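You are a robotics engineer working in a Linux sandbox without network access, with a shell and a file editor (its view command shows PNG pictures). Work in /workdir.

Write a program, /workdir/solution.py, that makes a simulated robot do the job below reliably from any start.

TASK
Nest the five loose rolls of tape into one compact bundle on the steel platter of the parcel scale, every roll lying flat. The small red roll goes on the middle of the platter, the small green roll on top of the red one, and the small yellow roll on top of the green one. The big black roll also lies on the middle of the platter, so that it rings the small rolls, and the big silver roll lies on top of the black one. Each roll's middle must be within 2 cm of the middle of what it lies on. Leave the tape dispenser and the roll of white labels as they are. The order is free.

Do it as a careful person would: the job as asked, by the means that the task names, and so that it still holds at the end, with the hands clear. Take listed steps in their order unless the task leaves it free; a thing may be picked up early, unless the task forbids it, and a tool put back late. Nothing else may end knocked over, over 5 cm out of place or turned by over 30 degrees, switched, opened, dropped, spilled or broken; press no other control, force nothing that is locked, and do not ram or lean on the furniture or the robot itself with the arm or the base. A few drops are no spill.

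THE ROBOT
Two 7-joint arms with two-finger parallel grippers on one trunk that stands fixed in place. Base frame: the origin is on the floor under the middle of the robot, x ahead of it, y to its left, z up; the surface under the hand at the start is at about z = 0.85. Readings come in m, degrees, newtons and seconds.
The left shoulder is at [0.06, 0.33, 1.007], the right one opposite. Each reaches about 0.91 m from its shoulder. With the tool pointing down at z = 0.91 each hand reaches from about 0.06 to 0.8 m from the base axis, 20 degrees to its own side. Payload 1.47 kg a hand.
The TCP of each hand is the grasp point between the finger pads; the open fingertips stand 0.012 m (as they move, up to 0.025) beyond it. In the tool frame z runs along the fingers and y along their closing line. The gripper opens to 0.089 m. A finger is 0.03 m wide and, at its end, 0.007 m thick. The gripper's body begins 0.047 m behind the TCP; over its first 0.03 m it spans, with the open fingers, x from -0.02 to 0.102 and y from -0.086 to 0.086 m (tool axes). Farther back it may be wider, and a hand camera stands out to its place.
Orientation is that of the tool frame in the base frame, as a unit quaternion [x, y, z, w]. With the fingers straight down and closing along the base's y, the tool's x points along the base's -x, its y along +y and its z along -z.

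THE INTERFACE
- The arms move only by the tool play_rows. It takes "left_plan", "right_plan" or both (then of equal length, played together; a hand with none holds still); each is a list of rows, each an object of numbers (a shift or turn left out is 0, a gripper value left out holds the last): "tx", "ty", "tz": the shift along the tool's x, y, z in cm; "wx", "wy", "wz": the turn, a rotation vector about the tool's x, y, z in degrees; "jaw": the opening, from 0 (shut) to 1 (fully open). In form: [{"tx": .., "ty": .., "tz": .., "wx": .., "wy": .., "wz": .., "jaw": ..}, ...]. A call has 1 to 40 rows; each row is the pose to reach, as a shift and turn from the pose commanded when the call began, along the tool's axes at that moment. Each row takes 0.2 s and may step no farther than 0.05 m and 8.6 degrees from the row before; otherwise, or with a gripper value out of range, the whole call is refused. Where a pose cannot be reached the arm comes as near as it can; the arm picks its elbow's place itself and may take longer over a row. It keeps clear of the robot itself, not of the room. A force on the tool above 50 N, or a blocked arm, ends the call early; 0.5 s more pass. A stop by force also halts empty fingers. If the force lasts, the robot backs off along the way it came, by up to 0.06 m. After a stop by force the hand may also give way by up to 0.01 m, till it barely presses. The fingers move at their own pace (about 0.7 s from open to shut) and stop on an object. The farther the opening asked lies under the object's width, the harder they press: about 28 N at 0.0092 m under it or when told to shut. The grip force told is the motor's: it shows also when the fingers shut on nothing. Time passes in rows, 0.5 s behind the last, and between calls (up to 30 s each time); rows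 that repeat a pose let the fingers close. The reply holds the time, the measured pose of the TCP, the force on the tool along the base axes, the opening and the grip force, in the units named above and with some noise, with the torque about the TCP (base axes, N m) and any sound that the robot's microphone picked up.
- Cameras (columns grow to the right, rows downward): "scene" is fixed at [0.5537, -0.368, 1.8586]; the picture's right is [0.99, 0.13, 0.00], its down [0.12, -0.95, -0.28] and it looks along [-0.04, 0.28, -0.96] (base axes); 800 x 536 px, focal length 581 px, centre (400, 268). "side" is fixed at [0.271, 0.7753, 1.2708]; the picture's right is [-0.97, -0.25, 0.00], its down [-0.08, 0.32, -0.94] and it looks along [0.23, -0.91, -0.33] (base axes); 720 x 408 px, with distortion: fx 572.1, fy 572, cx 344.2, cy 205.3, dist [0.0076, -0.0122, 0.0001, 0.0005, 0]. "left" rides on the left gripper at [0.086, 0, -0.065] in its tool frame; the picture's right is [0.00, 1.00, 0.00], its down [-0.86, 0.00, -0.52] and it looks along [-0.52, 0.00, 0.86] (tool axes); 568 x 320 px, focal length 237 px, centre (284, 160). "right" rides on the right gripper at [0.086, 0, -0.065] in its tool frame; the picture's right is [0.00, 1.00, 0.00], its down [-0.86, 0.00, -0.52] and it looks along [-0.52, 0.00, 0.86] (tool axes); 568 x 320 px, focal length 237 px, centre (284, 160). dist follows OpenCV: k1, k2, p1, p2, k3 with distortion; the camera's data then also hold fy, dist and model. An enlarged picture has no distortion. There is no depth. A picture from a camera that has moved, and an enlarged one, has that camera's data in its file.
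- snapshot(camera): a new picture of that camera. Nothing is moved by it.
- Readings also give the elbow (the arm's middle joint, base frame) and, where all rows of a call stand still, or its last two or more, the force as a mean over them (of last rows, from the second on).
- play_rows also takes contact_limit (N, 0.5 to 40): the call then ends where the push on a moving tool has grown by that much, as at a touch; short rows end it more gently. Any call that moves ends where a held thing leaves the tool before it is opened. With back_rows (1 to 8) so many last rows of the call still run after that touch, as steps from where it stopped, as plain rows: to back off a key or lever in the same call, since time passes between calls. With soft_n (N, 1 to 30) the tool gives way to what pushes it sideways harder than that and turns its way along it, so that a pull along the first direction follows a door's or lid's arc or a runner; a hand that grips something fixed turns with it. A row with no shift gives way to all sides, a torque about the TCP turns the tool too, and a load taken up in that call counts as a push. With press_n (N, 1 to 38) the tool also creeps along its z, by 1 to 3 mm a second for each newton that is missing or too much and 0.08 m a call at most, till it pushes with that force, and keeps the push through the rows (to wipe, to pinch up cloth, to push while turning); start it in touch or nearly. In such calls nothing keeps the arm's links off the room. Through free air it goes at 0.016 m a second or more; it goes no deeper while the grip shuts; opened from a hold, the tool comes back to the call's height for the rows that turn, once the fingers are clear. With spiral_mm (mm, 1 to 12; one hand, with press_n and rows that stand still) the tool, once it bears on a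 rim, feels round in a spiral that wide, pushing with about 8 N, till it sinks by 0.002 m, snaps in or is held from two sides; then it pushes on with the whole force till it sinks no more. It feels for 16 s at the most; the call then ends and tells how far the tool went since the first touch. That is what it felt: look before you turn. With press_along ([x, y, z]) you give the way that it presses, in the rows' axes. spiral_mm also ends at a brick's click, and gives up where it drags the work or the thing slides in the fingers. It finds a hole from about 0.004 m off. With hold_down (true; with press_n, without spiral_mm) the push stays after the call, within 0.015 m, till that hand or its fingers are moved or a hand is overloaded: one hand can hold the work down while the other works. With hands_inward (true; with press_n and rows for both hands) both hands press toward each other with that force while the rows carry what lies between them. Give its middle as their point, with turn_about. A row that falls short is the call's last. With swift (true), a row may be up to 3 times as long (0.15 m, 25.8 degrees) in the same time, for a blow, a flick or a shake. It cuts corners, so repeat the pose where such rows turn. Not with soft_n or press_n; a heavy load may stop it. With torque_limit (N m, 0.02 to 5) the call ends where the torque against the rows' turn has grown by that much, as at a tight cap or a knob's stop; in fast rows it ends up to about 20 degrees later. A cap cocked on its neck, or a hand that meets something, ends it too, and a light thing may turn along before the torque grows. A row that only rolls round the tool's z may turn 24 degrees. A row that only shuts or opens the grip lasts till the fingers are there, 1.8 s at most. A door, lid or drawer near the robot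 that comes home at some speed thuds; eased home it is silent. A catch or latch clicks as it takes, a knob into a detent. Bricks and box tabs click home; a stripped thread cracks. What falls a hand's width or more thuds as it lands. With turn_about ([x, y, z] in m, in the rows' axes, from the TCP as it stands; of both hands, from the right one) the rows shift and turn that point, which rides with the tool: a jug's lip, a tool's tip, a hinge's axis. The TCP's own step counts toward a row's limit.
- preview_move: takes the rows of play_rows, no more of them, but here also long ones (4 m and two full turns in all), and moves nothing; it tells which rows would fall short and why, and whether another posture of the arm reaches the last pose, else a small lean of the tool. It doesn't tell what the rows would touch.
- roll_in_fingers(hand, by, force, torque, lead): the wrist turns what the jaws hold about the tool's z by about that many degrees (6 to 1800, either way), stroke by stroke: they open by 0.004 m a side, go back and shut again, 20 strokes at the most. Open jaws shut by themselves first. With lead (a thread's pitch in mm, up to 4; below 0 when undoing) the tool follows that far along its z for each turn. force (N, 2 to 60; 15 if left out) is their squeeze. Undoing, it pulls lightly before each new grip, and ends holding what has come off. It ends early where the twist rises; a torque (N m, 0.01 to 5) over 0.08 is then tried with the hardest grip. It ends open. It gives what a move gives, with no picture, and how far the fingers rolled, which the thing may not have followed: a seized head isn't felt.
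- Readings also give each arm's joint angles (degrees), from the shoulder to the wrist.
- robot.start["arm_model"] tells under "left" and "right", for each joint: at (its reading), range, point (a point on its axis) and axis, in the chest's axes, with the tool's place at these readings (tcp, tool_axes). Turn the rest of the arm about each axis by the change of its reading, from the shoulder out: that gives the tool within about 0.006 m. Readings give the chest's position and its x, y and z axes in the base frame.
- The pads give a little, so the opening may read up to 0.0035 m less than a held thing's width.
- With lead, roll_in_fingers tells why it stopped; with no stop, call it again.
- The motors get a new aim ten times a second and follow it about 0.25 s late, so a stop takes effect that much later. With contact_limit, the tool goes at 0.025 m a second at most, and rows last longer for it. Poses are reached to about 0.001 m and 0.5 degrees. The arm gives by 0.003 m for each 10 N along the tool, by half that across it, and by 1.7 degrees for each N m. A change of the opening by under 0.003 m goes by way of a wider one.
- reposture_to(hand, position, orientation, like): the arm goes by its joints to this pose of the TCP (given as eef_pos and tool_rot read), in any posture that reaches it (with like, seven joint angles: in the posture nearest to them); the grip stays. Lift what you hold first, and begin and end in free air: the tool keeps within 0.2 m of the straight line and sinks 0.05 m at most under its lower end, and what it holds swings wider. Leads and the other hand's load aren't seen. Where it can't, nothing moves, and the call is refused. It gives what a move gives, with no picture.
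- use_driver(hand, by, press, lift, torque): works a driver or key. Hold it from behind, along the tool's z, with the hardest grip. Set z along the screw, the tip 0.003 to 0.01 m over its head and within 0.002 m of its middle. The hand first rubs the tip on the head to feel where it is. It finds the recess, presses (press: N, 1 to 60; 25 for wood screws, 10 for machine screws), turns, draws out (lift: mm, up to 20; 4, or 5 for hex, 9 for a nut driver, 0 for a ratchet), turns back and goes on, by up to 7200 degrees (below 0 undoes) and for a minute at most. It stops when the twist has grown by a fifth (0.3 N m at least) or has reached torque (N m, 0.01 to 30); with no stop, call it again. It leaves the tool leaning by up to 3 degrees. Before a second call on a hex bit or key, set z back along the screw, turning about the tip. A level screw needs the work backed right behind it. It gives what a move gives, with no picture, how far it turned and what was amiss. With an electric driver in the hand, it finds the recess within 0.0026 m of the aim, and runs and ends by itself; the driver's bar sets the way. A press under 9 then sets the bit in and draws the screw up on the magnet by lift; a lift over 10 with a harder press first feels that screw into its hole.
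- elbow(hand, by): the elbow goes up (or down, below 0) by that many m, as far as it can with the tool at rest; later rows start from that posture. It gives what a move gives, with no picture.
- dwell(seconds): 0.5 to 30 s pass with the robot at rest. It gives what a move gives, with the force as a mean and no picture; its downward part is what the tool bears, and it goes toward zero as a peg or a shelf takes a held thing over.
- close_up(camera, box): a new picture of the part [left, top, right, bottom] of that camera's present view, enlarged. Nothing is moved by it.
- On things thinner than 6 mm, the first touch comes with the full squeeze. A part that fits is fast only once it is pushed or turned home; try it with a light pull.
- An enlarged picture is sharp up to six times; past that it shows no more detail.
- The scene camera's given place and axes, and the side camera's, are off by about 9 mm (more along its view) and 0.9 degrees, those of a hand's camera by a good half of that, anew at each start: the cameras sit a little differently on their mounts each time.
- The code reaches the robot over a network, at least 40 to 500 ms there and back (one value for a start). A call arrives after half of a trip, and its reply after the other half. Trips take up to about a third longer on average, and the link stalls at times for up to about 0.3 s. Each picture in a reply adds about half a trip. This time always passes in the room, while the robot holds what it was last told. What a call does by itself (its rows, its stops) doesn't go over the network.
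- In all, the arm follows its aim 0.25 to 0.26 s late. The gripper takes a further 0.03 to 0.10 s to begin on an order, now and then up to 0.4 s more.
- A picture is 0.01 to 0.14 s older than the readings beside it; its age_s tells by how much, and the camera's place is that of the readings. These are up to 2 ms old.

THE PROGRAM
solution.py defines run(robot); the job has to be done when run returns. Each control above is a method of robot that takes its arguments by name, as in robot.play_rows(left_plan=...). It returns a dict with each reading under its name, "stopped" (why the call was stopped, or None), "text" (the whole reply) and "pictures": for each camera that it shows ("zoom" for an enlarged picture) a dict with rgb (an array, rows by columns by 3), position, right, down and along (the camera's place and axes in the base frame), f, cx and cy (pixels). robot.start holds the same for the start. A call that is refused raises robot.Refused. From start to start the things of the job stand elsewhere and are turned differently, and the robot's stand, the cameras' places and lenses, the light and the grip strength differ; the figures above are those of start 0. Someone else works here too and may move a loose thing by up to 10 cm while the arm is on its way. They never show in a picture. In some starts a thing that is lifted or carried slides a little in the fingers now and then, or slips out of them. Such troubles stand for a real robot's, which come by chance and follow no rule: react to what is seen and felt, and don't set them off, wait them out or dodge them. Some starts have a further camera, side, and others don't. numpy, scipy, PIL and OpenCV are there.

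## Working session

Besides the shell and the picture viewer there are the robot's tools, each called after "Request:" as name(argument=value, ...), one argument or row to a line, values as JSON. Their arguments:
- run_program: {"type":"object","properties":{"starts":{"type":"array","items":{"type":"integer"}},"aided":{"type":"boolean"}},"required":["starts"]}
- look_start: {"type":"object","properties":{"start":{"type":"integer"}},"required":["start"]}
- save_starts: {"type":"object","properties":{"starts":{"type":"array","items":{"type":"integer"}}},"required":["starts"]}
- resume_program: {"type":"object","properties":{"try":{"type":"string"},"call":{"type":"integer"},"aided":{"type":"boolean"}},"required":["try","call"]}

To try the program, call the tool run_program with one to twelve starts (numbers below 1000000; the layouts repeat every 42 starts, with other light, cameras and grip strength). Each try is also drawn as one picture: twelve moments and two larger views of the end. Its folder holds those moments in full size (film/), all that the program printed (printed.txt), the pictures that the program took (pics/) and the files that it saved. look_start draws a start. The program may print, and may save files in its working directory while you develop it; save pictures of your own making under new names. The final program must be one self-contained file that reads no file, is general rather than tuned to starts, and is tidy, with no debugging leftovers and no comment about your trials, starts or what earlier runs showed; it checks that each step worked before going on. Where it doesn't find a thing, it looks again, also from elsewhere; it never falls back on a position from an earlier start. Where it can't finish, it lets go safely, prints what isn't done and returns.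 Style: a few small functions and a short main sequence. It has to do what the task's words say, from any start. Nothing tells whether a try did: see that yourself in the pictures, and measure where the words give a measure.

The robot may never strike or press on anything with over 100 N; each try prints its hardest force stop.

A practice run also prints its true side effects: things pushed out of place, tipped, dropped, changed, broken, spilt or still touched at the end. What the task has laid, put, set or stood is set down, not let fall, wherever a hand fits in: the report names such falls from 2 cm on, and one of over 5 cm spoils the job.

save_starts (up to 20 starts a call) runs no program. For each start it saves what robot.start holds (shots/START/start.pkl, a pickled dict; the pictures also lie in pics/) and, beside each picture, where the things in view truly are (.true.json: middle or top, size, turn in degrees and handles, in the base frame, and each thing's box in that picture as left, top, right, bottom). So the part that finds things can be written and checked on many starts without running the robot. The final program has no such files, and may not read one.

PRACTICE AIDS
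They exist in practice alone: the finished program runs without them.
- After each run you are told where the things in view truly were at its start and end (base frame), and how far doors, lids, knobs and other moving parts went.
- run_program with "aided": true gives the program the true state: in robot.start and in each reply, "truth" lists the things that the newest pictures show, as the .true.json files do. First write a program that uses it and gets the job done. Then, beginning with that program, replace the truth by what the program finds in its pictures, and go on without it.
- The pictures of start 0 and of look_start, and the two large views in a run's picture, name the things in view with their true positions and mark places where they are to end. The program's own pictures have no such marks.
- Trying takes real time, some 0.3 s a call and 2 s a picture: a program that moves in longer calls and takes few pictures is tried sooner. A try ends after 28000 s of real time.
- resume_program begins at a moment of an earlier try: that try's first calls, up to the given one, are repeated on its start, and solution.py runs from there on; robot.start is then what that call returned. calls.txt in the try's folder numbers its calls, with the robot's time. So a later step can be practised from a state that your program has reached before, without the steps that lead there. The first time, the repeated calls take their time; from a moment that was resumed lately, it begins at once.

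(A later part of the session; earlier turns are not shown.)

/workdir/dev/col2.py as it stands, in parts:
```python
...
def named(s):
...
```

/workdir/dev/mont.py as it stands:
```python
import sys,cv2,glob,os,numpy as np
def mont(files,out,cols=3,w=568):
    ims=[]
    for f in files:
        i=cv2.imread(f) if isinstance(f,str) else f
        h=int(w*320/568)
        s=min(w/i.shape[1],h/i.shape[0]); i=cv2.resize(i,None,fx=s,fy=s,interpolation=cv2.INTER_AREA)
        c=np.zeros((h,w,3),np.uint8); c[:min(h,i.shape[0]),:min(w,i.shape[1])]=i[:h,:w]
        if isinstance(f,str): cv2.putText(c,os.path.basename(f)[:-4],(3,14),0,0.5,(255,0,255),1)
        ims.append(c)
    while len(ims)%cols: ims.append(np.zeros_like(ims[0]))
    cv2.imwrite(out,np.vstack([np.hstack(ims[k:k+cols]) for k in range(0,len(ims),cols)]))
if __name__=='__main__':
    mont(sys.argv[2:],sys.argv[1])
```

```bash
cd /workdir; tail -n +190 runs/005_start0/log.txt | grep -v "find_roll.*None\|spot_from_afar\|plan_grasp" | sed -e 's/J \[[^]]*\]//' | cut -c1-230 | sed -n 1,215p
```

```text
 135.7   #67 play_rows right 1  P([0.8497, 0.0094, 0.9054] lean 50 yaw 30) w 0.0238 F [0.1, 0.6, -0.2]   
 137.1   #68 play_rows right 3  P([0.8489, 0.0075, 0.9944] lean 50 yaw 30) w 0.0238 F [-0.4, -0.3, -3.0]   
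 137.1 < pick_up  = None cpu 0.1
 137.1 > set_aside  right
 137.1   < plan_holding  = P([0.6013, 0.0553, 0.9054] lean 50 yaw 30) cpu 0.0
 139.9   #69 play_rows right 7  P([0.6027, 0.0627, 0.9951] lean 50 yaw 30) w 0.0238 F [-1.0, 0.2, -2.2]   
 139.9   #70 snap right pic 21
 139.9   > see_held right 
 139.9     < find_roll black = black([0.6313, 0.0262, 0.9886] tilt 0.8 err [2.1, -0.1, 0.6] ttilt 1) cpu 0.2
 139.9   < see_held  = None cpu 0.2
 139.9   > lower right [0.63, 0.02, 0.85] 0.8500
 141.4     #71 play_rows right 2  P([0.6036, 0.0538, 0.9154] lean 51 yaw 30) w 0.0238 F [-0.7, -0.3, -2.3]   
 141.4     #72 snap right pic 22
 141.4     > see_held right 
 141.4       < find_roll black = black([0.6324, 0.0172, 0.9087] tilt 0.2 err [1.4, 0.3, 0.7] ttilt 1) cpu 0.1
 141.4     < see_held  = None cpu 0.1
 142.7     #73 play_rows right 1 cl P([0.6016, 0.0547, 0.91] lean 50 yaw 30) w 0.0238 F [-0.2, -0.1, -2.3]   
 144.0     #74 play_rows right 1 cl P([0.5999, 0.0556, 0.9062] lean 50 yaw 30) w 0.0238 F [-0.7, 0.0, -2.8]  STOP stopped in row 1 (right hand): the force on the tool changed by as much as was asked; the commanded pose now lies on
 145.1     #75 dwell right 0  P([0.6006, 0.0557, 0.9062] lean 51 yaw 30) w 0.0238 F [0.7, -0.1, -1.6]   
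 145.1   < lower  = True cpu 0.2
 145.1   > let_go  right
 146.2     #76 play_rows right 1  P([0.6007, 0.0557, 0.9063] lean 51 yaw 30) w 0.038 F [-0.2, 0.4, -0.3]   
 147.5     #77 play_rows right 3  P([0.6004, 0.054, 0.9902] lean 51 yaw 30) w 0.038 F [0.8, 0.1, 0.1]   
 147.5     #78 snap right pic 23
 147.5     < find_roll black = black([0.6292, 0.0193, 0.8989] tilt 0.8 err [0.9, 0.2, 0.9] ttilt 0) cpu 0.6
 147.5     < spot_close black = black([0.6293, 0.0191, 0.898] tilt 0.0 err [1.3, 0.1, 0.0] ttilt 0) cpu 0.6
 147.5   < let_go  =  cpu 0.7
 147.5 < set_aside  =  cpu 1.2
 147.5 > approach  black True
 151.2   #79 play_rows right 7  P([0.6491, -0.0182, 1.034] lean 1 yaw 30) w 0.0499 F [-0.6, -0.4, -0.2]   
 151.2   #80 snap right pic 24
 151.2   < find_roll black = black([0.63, 0.019, 0.8974] tilt 0.4 err [1.9, -0.1, -0.6] ttilt 0) cpu 0.4
 151.2   < spot_close black = black([0.6303, 0.019, 0.898] tilt 0.0 err [2.3, 0.0, 0.0] ttilt 0) cpu 0.4
 153.3   #81 play_rows right 2  P([0.6533, -0.0218, 0.9678] lean 0 yaw 30) w 0.0499 F [-0.4, 0.9, -0.6]   
 153.3   #82 snap right pic 25
 153.3   < find_roll black = black([0.6301, 0.0195, 0.8984] tilt 0.4 err [2.0, 0.4, 0.4] ttilt 0) cpu 0.4
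 153.3   < spot_close black = black([0.6298, 0.0195, 0.898] tilt 0.0 err [1.8, 0.5, 0.0] ttilt 0) cpu 0.4
 153.3 < approach  = (right, P([0.6529, -0.0204, 0.9144] lean 0 yaw 30)) cpu 1.3
 153.3 > pick_up  right black P([0.6529, -0.0204, 0.9144] lean 0 yaw 30)
 156.5   #83 play_rows right 2 cl P([0.653, -0.022, 0.9203] lean 0 yaw 30) w 0.0499 F [0.4, -1.6, 0.3]   
 157.5   #84 play_rows right 1 cl P([0.6537, -0.0186, 0.9139] lean 0 yaw 30) w 0.0499 F [-0.7, 1.0, -0.3]   
 158.7   #85 play_rows right 1  P([0.6534, -0.0184, 0.9146] lean 0 yaw 30) w 0.0214 F [1.0, 0.5, -0.4]   
 160.8   #86 play_rows right 3  P([0.651, -0.0167, 1.006] lean 0 yaw 30) w 0.0214 F [0.3, -0.1, -2.3]   
 160.8 < pick_up  = None cpu 0.1
 160.8 > add_to_bundle  right
 160.8   > aim_of  right
 160.8     < plan_holding  = P([0.6337, -0.3088, 0.9726] lean 0 yaw 30) cpu 0.0
 163.5     #87 play_rows right 6  P([0.5686, -0.2315, 1.0415] lean 0 yaw 30) w 0.0214 F [0.6, 0.1, -2.9]   
 163.5     #88 snap right pic 26
 163.5     > see_held right 
 163.5       < find_roll black = black([0.5478, -0.1911, 1.0251] tilt 0.4 err [1.7, 0.9, 0.1] ttilt 0) cpu 0.4
 163.5     < see_held  = None cpu 0.4
 163.5     < find_roll green = green([0.6106, -0.2704, 0.9457] tilt 0.5 err [1.5, -0.4, 0.2] ttilt 0) cpu 0.4
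 163.5     < in_place  = True cpu 0.0
 163.5   < aim_of  = ([0.6106, -0.2704, 0.908], 0.9460) cpu 0.9
 165.9   #89 play_rows right 3  P([0.6343, -0.3116, 1.0354] lean 0 yaw 30) w 0.0203 F [0.0, -0.2, -1.9]   
 165.9   > lower right [0.6106, -0.2704, 0.908] 0.9460
 167.6     #90 play_rows right 1  P([0.6299, -0.3113, 1.0214] lean 0 yaw 30) w 0.0203 F [0.9, 0.8, -2.4]   
 167.6     #91 snap right pic 27
 167.6     > see_held right 
 167.6       < find_roll black = black([0.6101, -0.2706, 0.9998] tilt 2.4 err [2.3, 0.4, -0.1] ttilt 2) cpu 0.1
 167.6     < see_held  = None cpu 0.1
 168.8     #92 play_rows right 1 cl P([0.6316, -0.3123, 1.0192] lean 3 yaw 30) w 0.0203 F [-0.4, -0.4, -1.9]   
 169.9     #93 play_rows right 1 cl P([0.6287, -0.3122, 1.0043] lean 3 yaw 30) w 0.0203 F [-0.9, 0.4, -2.3]   
 171.2     #94 play_rows right 1 cl P([0.6306, -0.3115, 0.9915] lean 3 yaw 30) w 0.0203 F [0.1, 1.0, -2.4]   
 172.9     #95 play_rows right 1 cl P([0.6291, -0.3116, 0.9767] lean 3 yaw 30) w 0.0203 F [0.4, -0.6, -2.4]  STOP stopped in row 1 (right hand): the force on the tool changed by as much as was asked; the commanded pose now lies on
 174.1     #96 dwell right 0  P([0.6291, -0.3115, 0.9769] lean 3 yaw 30) w 0.0203 F [-0.9, 0.0, -2.1]   
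 174.1   < lower  = True cpu 0.2
 174.1   > let_go  right
 175.1     #97 play_rows right 1  P([0.6292, -0.3115, 0.9771] lean 3 yaw 30) w 0.0338 F [0.2, -1.2, -0.2]   
 176.4     #98 play_rows right 3  P([0.6284, -0.3124, 1.0615] lean 3 yaw 30) w 0.0338 F [0.3, -0.5, 0.2]   
 176.4     #99 snap right pic 28
 176.4     < find_roll black = black([0.6087, -0.2705, 0.9555] tilt 0.5 err [1.6, 0.4, -0.5] ttilt 0) cpu 0.2
 176.4     < spot_close black = black([0.609, -0.2705, 0.956] tilt 0.0 err [2.0, 0.5, 0.0] ttilt 0) cpu 0.2
 176.4   < let_go  =  cpu 0.3
 176.4   < in_place  = True cpu 0.0
 176.4 < add_to_bundle  = None cpu 1.4
 176.4 > approach  yellow True
 179.7   #100 play_rows right 11  P([0.3792, 0.033, 1.0028] lean 0 yaw 30) w 0.0836 F [-0.5, 0.1, -0.1]   
 179.7   #101 snap right pic 29
 179.7   < find_roll yellow = yellow([0.3765, 0.0353, 0.8683] tilt 0.5 err [1.4, 0.4, -0.2] ttilt 0) cpu 0.8
 179.7   < spot_close yellow = yellow([0.3767, 0.0354, 0.869] tilt 0.0 err [1.7, 0.4, 0.5] ttilt 0) cpu 0.8
 182.1   #102 play_rows right 2  P([0.3782, 0.0369, 0.9375] lean 0 yaw 30) w 0.0836 F [-0.4, 1.0, 1.0]   
 182.1   #103 snap right pic 30
 182.1   < find_roll yellow = yellow([0.3767, 0.0355, 0.8687] tilt 0.1 err [1.7, 0.5, 0.2] ttilt 0) cpu 0.4
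 182.1   < spot_close yellow = yellow([0.3769, 0.0356, 0.869] tilt 0.0 err [1.9, 0.6, 0.5] ttilt 0) cpu 0.4
 182.1 < approach  = (right, P([0.3769, 0.0356, 0.8819] lean 0 yaw 30)) cpu 1.5
 182.1 > pick_up  right yellow P([0.3769, 0.0356, 0.8819] lean 0 yaw 30)
 185.4   #104 play_rows right 2 cl P([0.376, 0.0368, 0.8865] lean 0 yaw 30) w 0.0836 F [0.4, -0.4, 0.3]   
 186.3   #105 play_rows right 1 cl P([0.3775, 0.036, 0.8818] lean 0 yaw 30) w 0.0836 F [0.3, 0.3, 0.0]   
 187.9   #106 play_rows right 1  P([0.3776, 0.0353, 0.8815] lean 0 yaw 30) w 0.0604 F [-0.2, -0.9, 0.2]   
 189.3   #107 play_rows right 3  P([0.3772, 0.0373, 0.9699] lean 0 yaw 30) w 0.0604 F [-0.2, 0.1, -0.6]   
 189.3 < pick_up  = None cpu 0.1
 189.3 > add_to_bundle  right
 189.3   > aim_of  right
 189.3     < plan_holding  = P([0.6097, -0.2708, 0.9775] lean 0 yaw 30) cpu 0.0
 191.8     #108 play_rows right 10  P([0.5262, -0.2073, 1.0047] lean 0 yaw 30) w 0.0 F [1.1, -3.7, -1.1]  STOP stopped in row 9 (right hand): the held thing left the tool; the commanded pose is now the measured one {'heard': 'thud
 191.8   ! aim_of Trouble the yellow roll left the fingers
 191.8 ! add_to_bundle Trouble the yellow roll left the fingers
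 191.8 > take_stock 
 191.8   > withdraw 
 192.8     #109 play_rows right 2  P([0.5243, -0.2022, 1.0526] lean 1 yaw 30) w 0.0 F [1.2, 0.5, -0.5]   
 196.5     #110 play_rows right 11  P([0.2414, -0.5033, 1.1] lean 0 yaw 0) w 0.0 F [-0.5, 0.0, -0.4]   
 196.5   < withdraw  = None cpu 0.1
 196.5   #111 snap scene pic 31
 200.0   #112 play_rows right 11  P([0.6106, -0.265, 1.1] lean 10 yaw -30) w 0.0889 F [0.8, -0.1, -0.7]   
 200.0   #113 snap right pic 32
 200.0   < find_roll green = green([0.6109, -0.2717, 0.9474] tilt 1.1 err [1.7, -1.7, 1.9] ttilt 0) cpu 0.1
 200.0   < find_roll black = black([0.6085, -0.2719, 0.9558] tilt 0.3 err [1.3, -0.8, -0.2] ttilt 0) cpu 0.1
 200.0   < find_roll yellow = yellow([0.4468, -0.0607, 0.8668] tilt 1.4 err [-0.3, 2.4, -1.7] ttilt 0) cpu 1.3
 200.0   < in_place  = True cpu 0.0
 200.0   > survey  ()
 200.0     < find_roll silver = silver([0.7299, 0.2653, 0.8798] tilt 0.5 err [3.7, 6.1, -18.2] ttilt 0) cpu 0.2
 200.0   < survey  = None cpu 0.2
 200.0 < take_stock  = None cpu 13.2
 200.0 > approach  yellow True
 216.0   #114 play_rows right 8  P([0.4492, -0.0619, 1.0088] lean 1 yaw -40) w 0.0838 F [-0.1, -0.1, 0.6]   
 216.0   #115 snap right pic 33
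 216.0   < find_roll yellow = yellow([0.4483, -0.0635, 0.8677] tilt 1.2 err [1.1, -0.4, -0.8] ttilt 0) cpu 0.4
 216.0   < spot_close yellow = yellow([0.4487, -0.0639, 0.869] tilt 0.0 err [1.7, -0.9, 0.5] ttilt 0) cpu 0.4
 218.0   #116 play_rows right 2  P([0.4466, -0.0663, 0.9347] lean 0 yaw -40) w 0.0838 F [-0.4, -0.3, 0.2]   
 218.0   #117 snap right pic 34
 218.0   < find_roll yellow = yellow([0.4488, -0.0637, 0.8688] tilt 0.7 err [1.7, -0.7, 0.3] ttilt 0) cpu 0.6
 218.0   < spot_close yellow = yellow([0.4489, -0.0639, 0.869] tilt 0.0 err [1.9, -0.9, 0.5] ttilt 0) cpu 0.6
 218.0 < approach  = (right, P([0.4489, -0.0639, 0.8819] lean 0 yaw -40)) cpu 1.4
 218.0 > pick_up  right yellow P([0.4489, -0.0639, 0.8819] lean 0 yaw -40)
 221.4   #118 play_rows right 2 cl P([0.4501, -0.0634, 0.8863] lean 0 yaw -40) w 0.0838 F [-0.7, -0.5, 0.2]   
 222.3   #119 play_rows right 1 cl P([0.4491, -0.0631, 0.8814] lean 0 yaw -40) w 0.0838 F [0.0, -0.6, 0.0]   
 224.1   #120 play_rows right 1  P([0.4494, -0.063, 0.8816] lean 0 yaw -40) w 0.0616 F [0.3, 0.2, -0.6]   
 226.1   #121 play_rows right 3  P([0.447, -0.0617, 0.9709] lean 0 yaw -40) w 0.0616 F [0.1, -0.2, -0.2]   
 226.1 < pick_up  = None cpu 0.1
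 226.1 > add_to_bundle  right
 226.1   > aim_of  right
 226.1     < plan_holding  = P([0.6089, -0.271, 0.9776] lean 0 yaw -40) cpu 0.0
 228.0     #122 play_rows right 6  P([0.5772, -0.243, 1.0172] lean 0 yaw -40) w 0.0616 F [-0.4, -0.3, -0.6]   
 228.0     #123 snap right pic 35
 228.0     > see_held right 
 228.0       < find_roll yellow = yellow([0.5779, -0.2433, 1.0038] tilt 0.3 err [1.9, -1.3, -0.7] ttilt 0) cpu 0.1
 228.0     < see_held  = None cpu 0.1
 228.0     < find_roll black = black([0.6085, -0.2722, 0.9551] tilt 0.7 err [1.3, -1.0, -0.9] ttilt 0) cpu 0.1
 228.0     < in_place  = True cpu 0.0
 228.0   < aim_of  = ([0.6085, -0.2722, 0.946], 0.9558) cpu 0.3
 230.2   #124 play_rows right 2  P([0.6085, -0.274, 1.0136] lean 0 yaw -40) w 0.0616 F [0.0, -0.4, -0.7]   
 230.2   > lower right [0.6085, -0.2722, 0.946] 0.9558
 231.2     #125 play_rows right 1  P([0.6086, -0.2718, 1.0017] lean 1 yaw -40) w 0.0616 F [-0.3, -0.2, -0.8]   
 231.2     #126 snap right pic 36
 231.2     > see_held right 
 231.2     ! see_held Trouble the yellow roll is not seen in the fingers
 231.2   ! lower Trouble the yellow roll is not seen in the fingers
 231.2 ! add_to_bundle Trouble the yellow roll is not seen in the fingers
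 231.2 > take_stock 
 231.2   > withdraw 
 231.2     > set_aside  right
 231.2       < plan_holding  = P([0.5392, -0.0297, 0.8824] lean 0 yaw -40) cpu 0.0
 234.5       #127 play_rows right 8  P([0.5392, -0.0297, 0.9713] lean 0 yaw -40) w 0.0616 F [1.0, -0.7, -0.6]   
 234.5       #128 snap right pic 37
 234.5       > see_held right 
 234.5         < find_roll yellow = yellow([0.5402, -0.0296, 0.9575] tilt 0.2 err [2.2, -0.6, -0.0] ttilt 0) cpu 0.1
 234.5       < see_held  = None cpu 0.1
 234.5       > lower right [0.54, -0.03, 0.85] 0.8500
 235.9         #129 play_rows right 2  P([0.5383, -0.0304, 0.8963] lean 0 yaw -40) w 0.0616 F [0.7, 0.6, 0.7]   
 235.9         #130 snap right pic 38
 235.9         > see_held right 
 235.9           < find_roll yellow = yellow([0.539, -0.0306, 0.8829] tilt 0.4 err [1.9, -0.6, -0.6] ttilt 0) cpu 0.2
 235.9         < see_held  = None cpu 0.2
 237.3         #131 play_rows right 1 cl P([0.5393, -0.0307, 0.8878] lean 0 yaw -40) w 0.0616 F [-0.2, 0.3, -0.8]   
 238.5         #132 play_rows right 1 cl P([0.5391, -0.0305, 0.8818] lean 0 yaw -40) w 0.0616 F [-0.3, -0.3, 2.0]  STOP stopped in row 1 (right hand): the force on the tool changed by as much as was asked; the commanded pose now l
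 239.6         #133 dwell right 0  P([0.5403, -0.0305, 0.8818] lean 0 yaw -40) w 0.0616 F [0.3, 0.5, 0.3]   
 239.6       < lower  = True cpu 0.2
 239.6       > let_go  right
 240.7         #134 play_rows right 1  P([0.5403, -0.0305, 0.8818] lean 0 yaw -40) w 0.0757 F [0.1, -0.7, -0.6]   
 242.7         #135 play_rows right 3  P([0.5422, -0.0311, 0.9658] lean 0 yaw -40) w 0.0757 F [1.2, 0.6, 0.2]   
 242.7         #136 snap right pic 39
 242.7         < find_roll yellow = yellow([0.5404, -0.0299, 0.868] tilt 0.7 err [1.3, 0.2, -0.5] ttilt 0) cpu 0.5
 242.7         < spot_close yellow = yellow([0.5408, -0.0302, 0.869] tilt 0.0 err [1.8, -0.2, 0.5] ttilt 0) cpu 0.5
 242.7       < let_go  =  cpu 0.7
 242.7     < set_aside  =  cpu 1.1
 244.8     #137 play_rows right 3  P([0.5421, -0.0308, 1.0479] lean 0 yaw -40) w 0.0757 F [-0.7, 0.1, 0.4]   
 249.2     #138 play_rows right 15  P([0.2398, -0.4984, 1.1049] lean 0 yaw -0) w 0.0757 F [0.0, 0.4, 1.3]   
 249.2   < withdraw  = None cpu 1.2
 249.2   #139 snap scene pic 40
 253.2   #140 play_rows right 11  P([0.6122, -0.2739, 1.1054] lean 10 yaw -30) w 0.0884 F [-0.7, -0.5, 0.1]   
 253.2   #141 snap right pic 41
 253.2   < find_roll green = green([0.6106, -0.2709, 0.9473] tilt 0.9 err [1.5, -0.9, 1.8] ttilt 0) cpu 0.5
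 253.2   < find_roll black = black([0.6082, -0.271, 0.9556] tilt 0.5 err [0.9, 0.1, -0.4] ttilt 0) cpu 0.3
 253.2   < in_place  = True cpu 0.0
 253.2   > survey  ()
 253.2     < find_roll yellow = yellow([0.5397, -0.0258, 0.8592] tilt 0.9 err [0.6, 4.2, -9.3] ttilt 0) cpu 0.2
 253.2     < find_roll silver = silver([0.7298, 0.2651, 0.8801] tilt 0.5 err [3.7, 5.9, -17.9] ttilt 0) cpu 0.4
 253.2   < survey  = None cpu 0.5
 253.2 < take_stock  = None cpu 17.4
 253.2 > approach  yellow True
 271.6   #142 play_rows right 7  P([0.5363, -0.0257, 1.0016] lean 0 yaw -30) w 0.0836 F [-1.7, -0.2, 1.0]   
 271.6   #143 snap right pic 42
 271.6   < find_roll yellow = yellow([0.5403, -0.0303, 0.8676] tilt 1.0 err [1.2, -0.2, -0.9] ttilt 0) cpu 0.4
 271.6   < spot_close yellow = yellow([0.5408, -0.0306, 0.869] tilt 0.0 err [1.8, -0.6, 0.5] ttilt 0) cpu 0.4
 273.5   #144 play_rows right 2  P([0.5419, -0.0291, 0.9357] lean 0 yaw -30) w 0.0836 F [0.3, 0.5, -0.5]   
 273.5   #145 snap right pic 43
 273.5   < find_roll yellow = yellow([0.5408, -0.0305, 0.8683] tilt 0.4 err [1.7, -0.4, -0.2] ttilt 0) cpu 0.3
 273.5   < spot_close yellow = yellow([0.5412, -0.0307, 0.869] tilt 0.0 err [2.2, -0.7, 0.5] ttilt 0) cpu 0.3
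 273.5 < approach  = (right, P([0.5412, -0.0307, 0.8819] lean 0 yaw -30)) cpu 1.0
 273.5 > pick_up  right yellow P([0.5412, -0.0307, 0.8819] lean 0 yaw -30)
 277.4   #146 play_rows right 2 cl P([0.5407, -0.0313, 0.8893] lean 0 yaw -30) w 0.0836 F [0.2, -1.0, -0.5]   
 278.4   #147 play_rows right 1 cl P([0.5413, -0.0311, 0.8817] lean 0 yaw -30) w 0.0836 F [-0.2, -0.2, 0.1]   
 280.1   #148 play_rows right 1  P([0.5412, -0.0311, 0.8817] lean 0 yaw -30) w 0.0603 F [0.8, 0.5, 0.1]   
 282.1   #149 play_rows right 3  P([0.5417, -0.028, 0.9716] lean 0 yaw -30) w 0.0 F [0.3, -0.2, 0.1]  STOP stopped in row 3 (right hand): the held thing left the tool; the commanded pose is now the measured one 
 282.1 ! pick_up Trouble the yellow roll left the fingers
 282.1 > take_stock 
 282.1   > withdraw 
 283.1     #150 play_rows right 2  P([0.5424, -0.03, 1.0498] lean 0 yaw -30) w 0.0 F [-0.6, -0.3, 0.4]   
 286.8     #151 play_rows right 15  P([0.2411, -0.498, 1.1018] lean 0 yaw -0) w 0.0 F [-0.1, 1.0, 0.1]   
 286.8   < withdraw  = None cpu 0.1
 286.8   #152 snap scene pic 44
 289.9   #153 play_rows right 11  P([0.6075, -0.2719, 1.104] lean 10 yaw -30) w 0.089 F [0.7, -0.6, 0.6]   
 289.9   #154 snap right pic 45
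```

```bash
cd /workdir; grep -A200 "#154 snap" runs/005_start0/log.txt | grep -v "find_roll.*None\|spot_from_afar\|plan_grasp\|spot_close\|see_held" | sed -e 's/J \[[^]]*\]//' | cut -c1-150 | grep -v "^ *[0-9.]* *[<>] \(lower\|let_go\|aim_of\|pick_up\|approach\)" ; python3 -c "
import pickle
L=pickle.load(open('runs/005_start0/log.pkl','rb'))
print(L[108][2]['text'][:1500]); print(L[149][2]['text'][:500]); print(L[24][2]['stopped'])"; ls runs/005_start0/pics | head -8; python3 dev/mont.py pics/m.png runs/005_start0/pics/0{35,36,37,27,26,32}_right.png
```

```text
 289.9   #154 snap right pic 45
 289.9   < find_roll green = green([0.6111, -0.2707, 0.9476] tilt 0.8 err [2.0, -0.7, 2.1] ttilt 0) cpu 0.1
 289.9   < find_roll black = black([0.6086, -0.2708, 0.9559] tilt 0.3 err [1.5, 0.3, -0.1] ttilt 0) cpu 0.2
 289.9   < in_place  = True cpu 0.0
 289.9   > survey  ()
 289.9     < find_roll yellow = yellow([0.5404, -0.017, 0.8574] tilt 1.1 err [0.2, 3.9, -11.1] ttilt 0) cpu 0.2
 289.9     < find_roll silver = silver([0.7298, 0.2651, 0.8802] tilt 0.6 err [3.6, 5.9, -17.8] ttilt 0) cpu 0.3
 289.9   < survey  = None cpu 0.5
 289.9 < take_stock  = None cpu 12.6
 304.8   #155 play_rows right 7  P([0.5403, -0.0177, 1.0047] lean 0 yaw -30) w 0.0836 F [-1.1, -0.2, -0.7]   
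 304.8   #156 snap right pic 46
 304.8   < find_roll yellow = yellow([0.5413, -0.0218, 0.8677] tilt 0.8 err [1.2, -0.7, -0.8] ttilt 0) cpu 0.5
 306.7   #157 play_rows right 2  P([0.5436, -0.0234, 0.9371] lean 0 yaw -30) w 0.0836 F [-0.2, 0.0, -0.1]   
 306.7   #158 snap right pic 47
 306.7   < find_roll yellow = yellow([0.5413, -0.0222, 0.8684] tilt 0.6 err [1.2, -1.1, -0.1] ttilt 0) cpu 0.3
 309.9   #159 play_rows right 2 cl P([0.5412, -0.0225, 0.8853] lean 0 yaw -30) w 0.0836 F [0.1, -0.2, 0.1]   
 310.8   #160 play_rows right 1 cl P([0.5419, -0.0216, 0.8826] lean 0 yaw -30) w 0.0836 F [-0.6, 0.1, -0.3]   
 312.5   #161 play_rows right 1  P([0.542, -0.0218, 0.8829] lean 0 yaw -30) w 0.0611 F [-0.7, -0.1, -0.1]   
 313.8   #162 play_rows right 3  P([0.5422, -0.0205, 0.9727] lean 0 yaw -30) w 0.0611 F [0.6, 0.0, 0.0]   
 313.8 > add_to_bundle  right
 313.8     < plan_holding  = P([0.6089, -0.2703, 0.9789] lean 0 yaw -30) cpu 0.0
 315.7     #163 play_rows right 6  P([0.5729, -0.2492, 1.0188] lean 0 yaw -30) w 0.0611 F [1.1, 0.3, -0.7]   
 315.7     #164 snap right pic 48
 315.7       < find_roll yellow = yellow([0.5731, -0.2493, 1.004] tilt 0.3 err [2.0, -0.3, -0.5] ttilt 0) cpu 0.2
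 315.7     < find_roll black = black([0.6088, -0.2723, 0.9547] tilt 0.9 err [1.5, -1.1, -1.3] ttilt 0) cpu 0.1
 315.7     < in_place  = True cpu 0.0
 317.2   #165 play_rows right 2  P([0.6103, -0.2744, 1.0138] lean 0 yaw -30) w 0.0611 F [0.5, 0.1, -0.3]   
 318.1     #166 play_rows right 1  P([0.6082, -0.2718, 1.0024] lean 0 yaw -30) w 0.0611 F [-0.5, 0.6, -0.6]   
 318.1     #167 snap right pic 49
 318.1       < find_roll yellow = yellow([0.6083, -0.2713, 0.9877] tilt 0.1 err [1.3, -0.3, 0.2] ttilt 0) cpu 0.2
 319.4     #168 play_rows right 1 cl P([0.6089, -0.2733, 0.9949] lean 0 yaw -30) w 0.0611 F [0.2, 0.2, -0.5]   
 321.1     #169 play_rows right 1 cl P([0.6081, -0.2744, 0.9785] lean 0 yaw -30) w 0.0611 F [-0.6, 0.2, 0.4]  STOP stopped in row 1 (right hand): the 
 322.2     #170 dwell right 0  P([0.6081, -0.2744, 0.9785] lean 0 yaw -30) w 0.0611 F [1.0, 0.5, -0.1]   
 323.2     #171 play_rows right 1  P([0.6081, -0.2744, 0.9785] lean 0 yaw -30) w 0.0751 F [-0.4, 0.3, 1.3]   
 324.5     #172 play_rows right 3  P([0.6097, -0.2739, 1.0655] lean 0 yaw -30) w 0.0751 F [0.7, -0.2, 0.9]   
 324.5     #173 snap right pic 50
 324.5     < find_roll yellow = yellow([0.6074, -0.2731, 0.9639] tilt 2.0 err [1.1, 0.1, -0.6] ttilt 0) cpu 0.5
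 324.5   < in_place  = True cpu 0.0
 324.5 < add_to_bundle  = None cpu 1.1
 330.6   #174 play_rows right 11  P([0.24, -0.497, 1.0954] lean 0 yaw 0) w 0.0751 F [0.4, -0.5, -0.1]   
 334.5   #175 play_rows left 15  P([0.7169, 0.2102, 1.024] lean 0 yaw 0) w 0.05 F [0.2, 0.4, -0.5]   
 334.5   #176 snap left pic 51
 334.5   < find_roll silver = silver([0.7196, 0.261, 0.8925] tilt 0.3 err [-6.5, 2.0, -5.5] ttilt 0) cpu 0.5
 336.9   #177 play_rows left 2  P([0.7222, 0.214, 0.9587] lean 0 yaw -0) w 0.05 F [0.9, -0.5, -0.5]   
 336.9   #178 snap left pic 52
 336.9   < find_roll silver = silver([0.72, 0.261, 0.8905] tilt 0.4 err [-6.1, 2.0, -7.5] ttilt 0) cpu 0.4
 340.2   #179 play_rows left 2 cl P([0.7249, 0.213, 0.9073] lean 0 yaw -0) w 0.05 F [0.7, 0.2, -0.1]   
 341.1   #180 play_rows left 1 cl P([0.7243, 0.2132, 0.9034] lean 0 yaw -0) w 0.05 F [0.1, 0.5, -0.1]   
 342.5   #181 play_rows left 1  P([0.7242, 0.2128, 0.9033] lean 0 yaw -0) w 0.0213 F [0.8, 0.0, -0.8]   
 343.9   #182 play_rows left 3  P([0.7214, 0.2144, 0.9923] lean 0 yaw -0) w 0.0213 F [0.2, 0.5, -2.1]   
 343.9 > set_aside  left
 343.9   < plan_holding  = P([0.5691, 0.0545, 0.9033] lean 0 yaw -0) cpu 0.0
 346.0   #183 play_rows left 6  P([0.5723, 0.0515, 0.9937] lean 0 yaw -0) w 0.0213 F [-0.8, -0.1, -2.0]   
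 346.0   #184 snap left pic 53
 346.0     < find_roll silver = silver([0.5672, 0.099, 0.9811] tilt 0.4 err [-5.9, 2.1, -6.9] ttilt 0) cpu 0.1
 347.5     #185 play_rows left 2  P([0.5754, 0.0545, 0.9218] lean 0 yaw -0) w 0.0213 F [0.3, 0.6, -2.8]   
 347.5     #186 snap left pic 54
 347.5       < find_roll silver = silver([0.5702, 0.1021, 0.9093] tilt 0.3 err [-5.8, 1.2, -7.7] ttilt 0) cpu 0.1
 348.7     #187 play_rows left 1 cl P([0.5755, 0.0518, 0.9164] lean 0 yaw -0) w 0.0213 F [0.1, -0.3, -3.1]   
 350.3     #188 play_rows left 1 cl P([0.5749, 0.052, 0.9033] lean 0 yaw -0) w 0.0213 F [0.4, -0.5, -2.5]  STOP stopped in row 1 (left hand): the forc
 351.4     #189 dwell right 0  P([0.2407, -0.4968, 1.0953] lean 0 yaw 0) w 0.0751 F [-0.1, -0.2, -0.1]   
 352.5     #190 play_rows left 1  P([0.5751, 0.0518, 0.9036] lean 0 yaw -0) w 0.0355 F [-0.6, -0.3, -0.2]   
 353.7     #191 play_rows left 3  P([0.5734, 0.0526, 0.99] lean 1 yaw -0) w 0.0355 F [-0.7, 1.0, -0.4]   
 353.7     #192 snap left pic 55
 353.7     < find_roll silver = silver([0.5697, 0.0993, 0.8909] tilt 0.4 err [-6.5, 1.3, -7.1] ttilt 0) cpu 0.1
 353.7 < set_aside  =  cpu 0.5
 358.0   #193 play_rows left 15  P([0.2375, 0.4982, 1.0985] lean 0 yaw 0) w 0.0355 F [0.4, 1.4, -0.7]   
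 362.2   #194 play_rows right 17  P([0.5727, 0.0537, 1.0202] lean 0 yaw 0) w 0.0502 F [-0.2, -0.9, -0.1]   
 362.2   #195 snap right pic 56
 362.2   < find_roll silver = silver([0.5782, 0.0971, 0.898] tilt 0.4 err [2.0, -0.9, 0.0] ttilt 0) cpu 0.5
 364.2   #196 play_rows right 2  P([0.5816, 0.0467, 0.9589] lean 0 yaw -0) w 0.0502 F [-0.3, 0.5, 1.0]   
 364.2   #197 snap right pic 57
 364.2   < find_roll silver = silver([0.5775, 0.0979, 0.8976] tilt 0.4 err [1.4, -0.1, -0.4] ttilt 0) cpu 0.6
 367.9   #198 play_rows right 2 cl P([0.5767, 0.0513, 0.9042] lean 0 yaw 0) w 0.0502 F [-0.2, 0.3, -0.1]   
 368.7   #199 play_rows right 1 cl P([0.5777, 0.0521, 0.9005] lean 0 yaw 0) w 0.0502 F [0.2, 0.5, 0.6]   
 370.0   #200 play_rows right 1  P([0.5778, 0.0521, 0.9007] lean 0 yaw 0) w 0.0216 F [-1.0, -1.5, 0.8]   
 371.4   #201 play_rows right 3  P([0.578, 0.0523, 0.9902] lean 0 yaw 0) w 0.0216 F [0.1, 0.2, -2.1]   
 371.4 > add_to_bundle  right
 371.4     < plan_holding  = P([0.608, -0.319, 1.0067] lean 0 yaw 0) cpu 0.0
 373.5     #202 play_rows right 7  P([0.588, -0.2149, 1.0434] lean 0 yaw 0) w 0.0216 F [0.2, -0.4, -1.4]   
 373.5     #203 snap right pic 58
 373.5       < find_roll silver = silver([0.5914, -0.1692, 1.0403] tilt 0.6 err [2.2, -0.2, 0.3] ttilt 0) cpu 0.6
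 373.5     < find_roll yellow = yellow([0.6086, -0.2739, 0.9652] tilt 1.0 err [2.6, -0.7, 0.7] ttilt 0) cpu 0.5
 373.5     < in_place  = True cpu 0.0
 376.2   #204 play_rows right 3  P([0.6055, -0.3192, 1.0422] lean 0 yaw 0) w 0.0216 F [0.7, 0.0, -2.2]   
 377.1     #205 play_rows right 1  P([0.6023, -0.3197, 1.0285] lean 1 yaw 0) w 0.0216 F [-0.6, -0.5, -2.6]   
 377.1     #206 snap right pic 59
 377.1       < find_roll silver = silver([0.6053, -0.2736, 1.0257] tilt 0.2 err [2.3, -0.5, -0.3] ttilt 0) cpu 0.1
 378.4     #207 play_rows right 1 cl P([0.6067, -0.3214, 1.0201] lean 0 yaw 0) w 0.0216 F [0.7, 1.4, -1.6]   
 380.0     #208 play_rows right 1 cl P([0.6054, -0.3194, 1.0064] lean 0 yaw 0) w 0.0216 F [-0.1, -0.5, -2.0]  STOP stopped in row 1 (right hand): the 
 381.1     #209 dwell right 0  P([0.6055, -0.3193, 1.0065] lean 0 yaw 0) w 0.0216 F [0.4, -0.1, -2.8]   
 382.2     #210 play_rows right 1  P([0.6064, -0.3204, 1.0065] lean 1 yaw 0) w 0.0353 F [0.3, 0.1, -0.2]   
 383.4     #211 play_rows right 3  P([0.6071, -0.3216, 1.0924] lean 1 yaw 0) w 0.0353 F [-0.2, -0.4, 0.1]   
 383.4     #212 snap right pic 60
 383.4     < find_roll silver = silver([0.609, -0.2732, 1.0034] tilt 0.4 err [1.8, -0.2, -0.6] ttilt 0) cpu 0.1
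 383.4   < in_place  = True cpu 0.0
 383.4 < add_to_bundle  = None cpu 1.6
 383.4 > withdraw 
 386.6   #213 play_rows right 11  P([0.2382, -0.4975, 1.0998] lean 0 yaw -0) w 0.0353 F [-1.0, -0.5, 0.0]   
 386.6 < withdraw  = None cpu 0.0
000_left.json
000_left.png
000_right.json
000_right.png
000_scene.json
000_scene.png
000_side.json
000_side.pngTraceback (most recent call last):
  File "<string>", line 3, in <module>
    L=pickle.load(open('runs/005_start0/log.pkl','rb'))
                  ~~~~^^^^^^^^^^^^^^^^^^^^^^^^^^^^^^^^
FileNotFoundError: [Errno 2] No such file or directory: 'runs/005_start0/log.pkl'
[ WARN:0@0.201] global loadsave.cpp:275 findDecoder imread_('runs/005_start0/pics/035_right.png'): can't open/read file: check file path/integrity
Traceback (most recent call last):
  File "/workdir/dev/mont.py", line 14, in <module>
    mont(sys.argv[2:],sys.argv[1])
    ~~~~^^^^^^^^^^^^^^^^^^^^^^^^^^
  File "/workdir/dev/mont.py", line 7, in mont
    s=min(w/i.shape[1],h/i.shape[0]); i=cv2.resize(i,None,fx=s,fy=s,interpolation=cv2.INTER_AREA)
            ^^^^^^^
AttributeError: 'NoneType' object has no attribute 'shape'
```

```bash
cd /workdir; ls -la runs/005_start0 runs/005_start1; ls runs/005_start0/pics | grep png | tr '\n' ' '; ls -la runs/003_start0/log.pkl; grep -n "heard" runs/005_start0/log.txt | sed -e 's/.*STOP//' 
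```

```text
runs/005_start0:
total 1416
drwxr-xr-x 4 agent agent    4096 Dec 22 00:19 .
drwxr-xr-x 7 agent agent    4096 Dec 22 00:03 ..
-rw-r--r-- 1 agent agent    4442 Jan  1  1970 calls.txt
drwxr-xr-x 2 agent agent    4096 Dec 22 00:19 film
-rw-r--r-- 1 agent agent 1315612 Jan  1  1970 film.png
-rw-r--r-- 1 agent agent   50955 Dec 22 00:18 log.txt
drwxr-xr-x 2 agent agent    4096 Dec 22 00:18 pics
-rw-r--r-- 1 agent agent     200 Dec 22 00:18 printed.txt
-rw-r--r-- 1 agent agent   46871 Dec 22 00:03 solution.py

runs/005_start1:
total 1120
drwxr-xr-x 4 agent agent    4096 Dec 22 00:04 .
drwxr-xr-x 7 agent agent    4096 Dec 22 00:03 ..
-rw-r--r-- 1 agent agent      78 Jan  1  1970 calls.txt
drwxr-xr-x 2 agent agent    4096 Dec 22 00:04 film
-rw-r--r-- 1 agent agent 1067066 Jan  1  1970 film.png
-rw-r--r-- 1 agent agent    1450 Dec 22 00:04 log.txt
drwxr-xr-x 2 agent agent    4096 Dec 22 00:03 pics
-rw-r--r-- 1 agent agent     718 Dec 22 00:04 printed.txt
-rw-r--r-- 1 agent agent   46871 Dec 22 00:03 solution.py
000_left.png 000_right.png 000_scene.png 000_side.png 004_scene.png 006_right.png 009_right.png 011_right.png 014_right.png 016_right.png 023_right.png 027_right.png 034_right.png 037_right.png 039_right.png 048_scene.png 050_right.png 053_right.png 055_right.png 063_right.png 066_right.png 073_right.png 076_right.png 078_right.png 085_right.png 088_right.png 094_right.png 097_right.png 099_right.png 106_right.png 109_right.png 118_right.png 121_right.png 123_right.png 132_scene.png 134_right.png 137_right.png 139_right.png 146_right.png 149_right.png 151_right.png 153_right.png 160_right.png 163_scene.png 165_right.png 168_right.png 170_right.png 178_scene.png 180_right.png 183_right.png 185_right.png 191_right.png 194_right.png 201_right.png 204_left.png 206_left.png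 213_left.png 215_left.png 221_left.png 225_right.png 227_right.png 233_right.png 236_right.png 243_right.png -rw-r--r-- 1 agent agent 23870863 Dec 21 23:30 runs/003_start0/log.pkl
 stopped in row 9 (right hand): the held thing left the tool; the commanded pose is now the measured one {'heard': 'thud'}
```

```bash
cd /workdir; python3 dev/mont.py pics/m.png runs/005_start0/pics/{146,149,194,109,106,134}_right.png
```

```text
(no output)
```

View /workdir/pics/m.png

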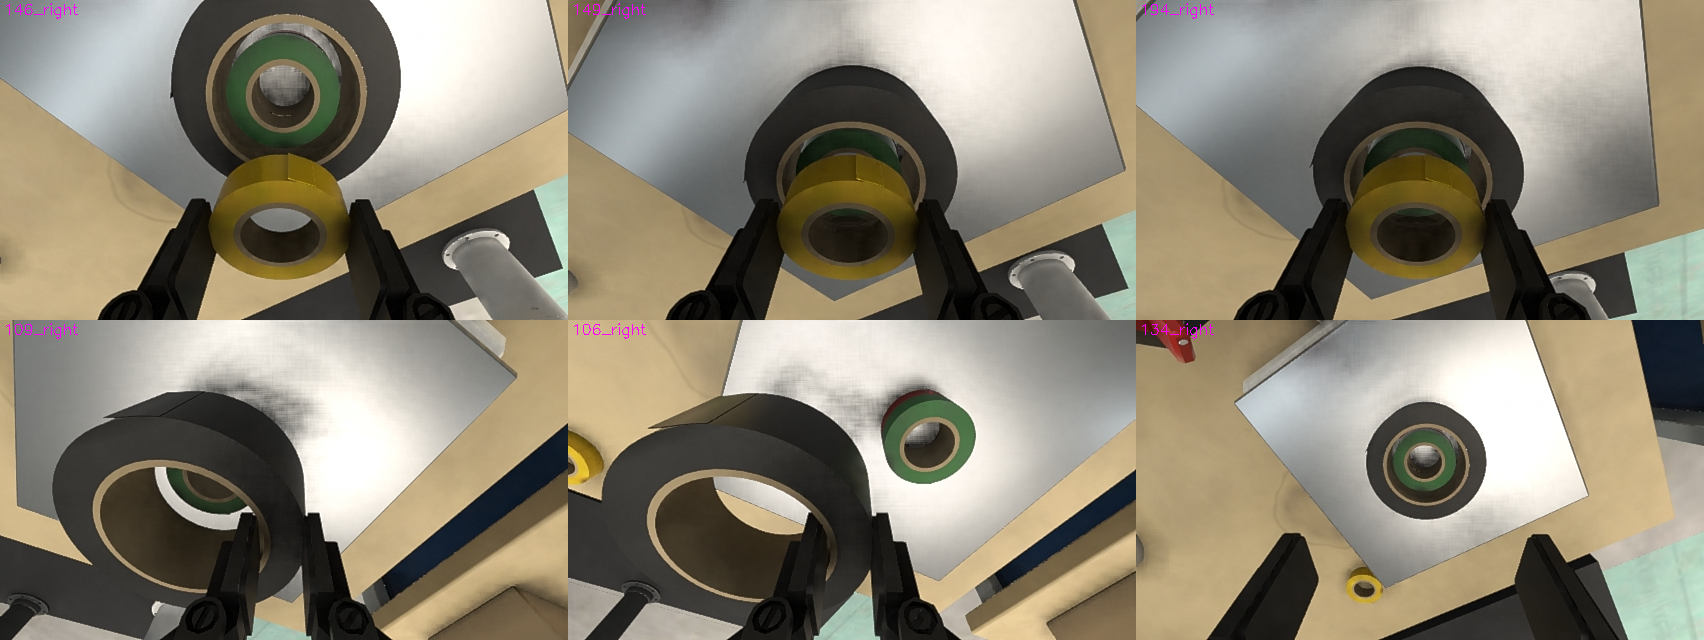

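```bash
cd /workdir; mkdir -p dev/v1; cp dev/p?_*.py dev/v1/; python3 -c "
import scipy,sys,numpy; print(scipy.__version__, numpy.__version__, sys.version)
import pickle,numpy as np
N=pickle.load(open('dev/named.pkl','rb'))
for s in range(20):
    p=N[s]['platter']; print(s,p[:2], round(np.hypot(p[0]-.06,p[1]+.33),3), end=' | ')
d=pickle.load(open('shots/0/start.pkl','rb'))
print([j['range'] for j in d['arm_model']['right']['joints']] if 'joints' in d['arm_model']['right'] else d['arm_model']['right'])
"; grep -n -i -A3 "preview\|short" runs/004_start0/printed.txt runs/002_start0/printed.txt | cut -c1-420 | head -20
```

```text
1.16.1 2.3.5 3.13.15 (main, Aug  5 2026, 12:25:43) [GCC 15.3.0]
0 [ 0.61 -0.27] 0.553 | 1 [ 0.71 -0.17] 0.669 | 2 [ 0.66 -0.17] 0.621 | 3 [ 0.66 -0.22] 0.61 | 4 [ 0.71 -0.17] 0.669 | 5 [ 0.71 -0.27] 0.653 | 6 [ 0.61 -0.17] 0.573 | 7 [ 0.61 -0.27] 0.553 | 8 [ 0.61 -0.22] 0.561 | 9 [ 0.66 -0.27] 0.603 | 10 [ 0.66 -0.22] 0.61 | 11 [ 0.61 -0.22] 0.561 | 12 [ 0.71 -0.22] 0.659 | 13 [ 0.66 -0.17] 0.621 | 14 [ 0.66 -0.17] 0.621 | 15 [ 0.66 -0.17] 0.621 | 16 [ 0.51 -0.27] 0.454 | 17 [ 0.61 -0.22] 0.561 | 18 [ 0.66 -0.22] 0.61 | 19 [ 0.66 -0.27] 0.603 | {'at': [68.49, -30.74, -27.52, 115.91, -13.66, 91.83, -136.12], 'range': [[-175.0, 175.0], [-116.0, 118.0], [-175.0, 175.0], [-3.0, 181.0], [-175.0, 175.0], [-95.0, 178.0], [-175.0, 175.0]], 'point': [[0.06, -0.33, 0.0], [0.06, -0.33, 0.0], [0.0051, -0.4693, 0.2518], [0.0423, -0.441, 0.2756], [0.2999, -0.2184, 0.3619], [0.2999, -0.2184, 0.3619], [0.3547, -0.1657, 0.2649]], 'axis': [[0.0, 0.0, 1.0], [-0.9303, 0.3667, 0.0], [-0.1874, -0.4755, 0.8595], [-0.6794, 0.6948, 0.2362], [0.7201, 0.6932, 0.0321], [-0.6935, 0.7204, 0.0001], [0.0, 0.0002, -1.0]], 'slides': [False, False, False, False, False, False, False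], 'tcp': [0.3547, -0.1657, 0.1151], 'tool_axes': [[-1.0, -0.0005, 0.0], [-0.0005, 1.0, 0.0002], [0.0, 0.0002, -1.0]]}
runs/002_start0/printed.txt:28:right hand would fall short: row 1, 2, 3 (row 1: the arm is stretched; short by 0.015 m and 0.0 degrees; no clear posture reaches the last pose from here)
runs/002_start0/printed.txt-29-platter right t 9.0 at [ 0.5522 -0.2706  1.0988] err [ 2.2 -0.6 -1.2] 0.23 w 0.0886 ff 0.1 F [-0.4, 0.8, 0.7] T [-0.01, -0.01, 0.02] J [4.0, 3.9, 3.0, 90.6, -0.2, 85.5, 6.9] None []
runs/002_start0/printed.txt-30-t: 9.0
runs/002_start0/printed.txt-31-left_eef_pos: [0.3497, 0.4506, 1.1]
```

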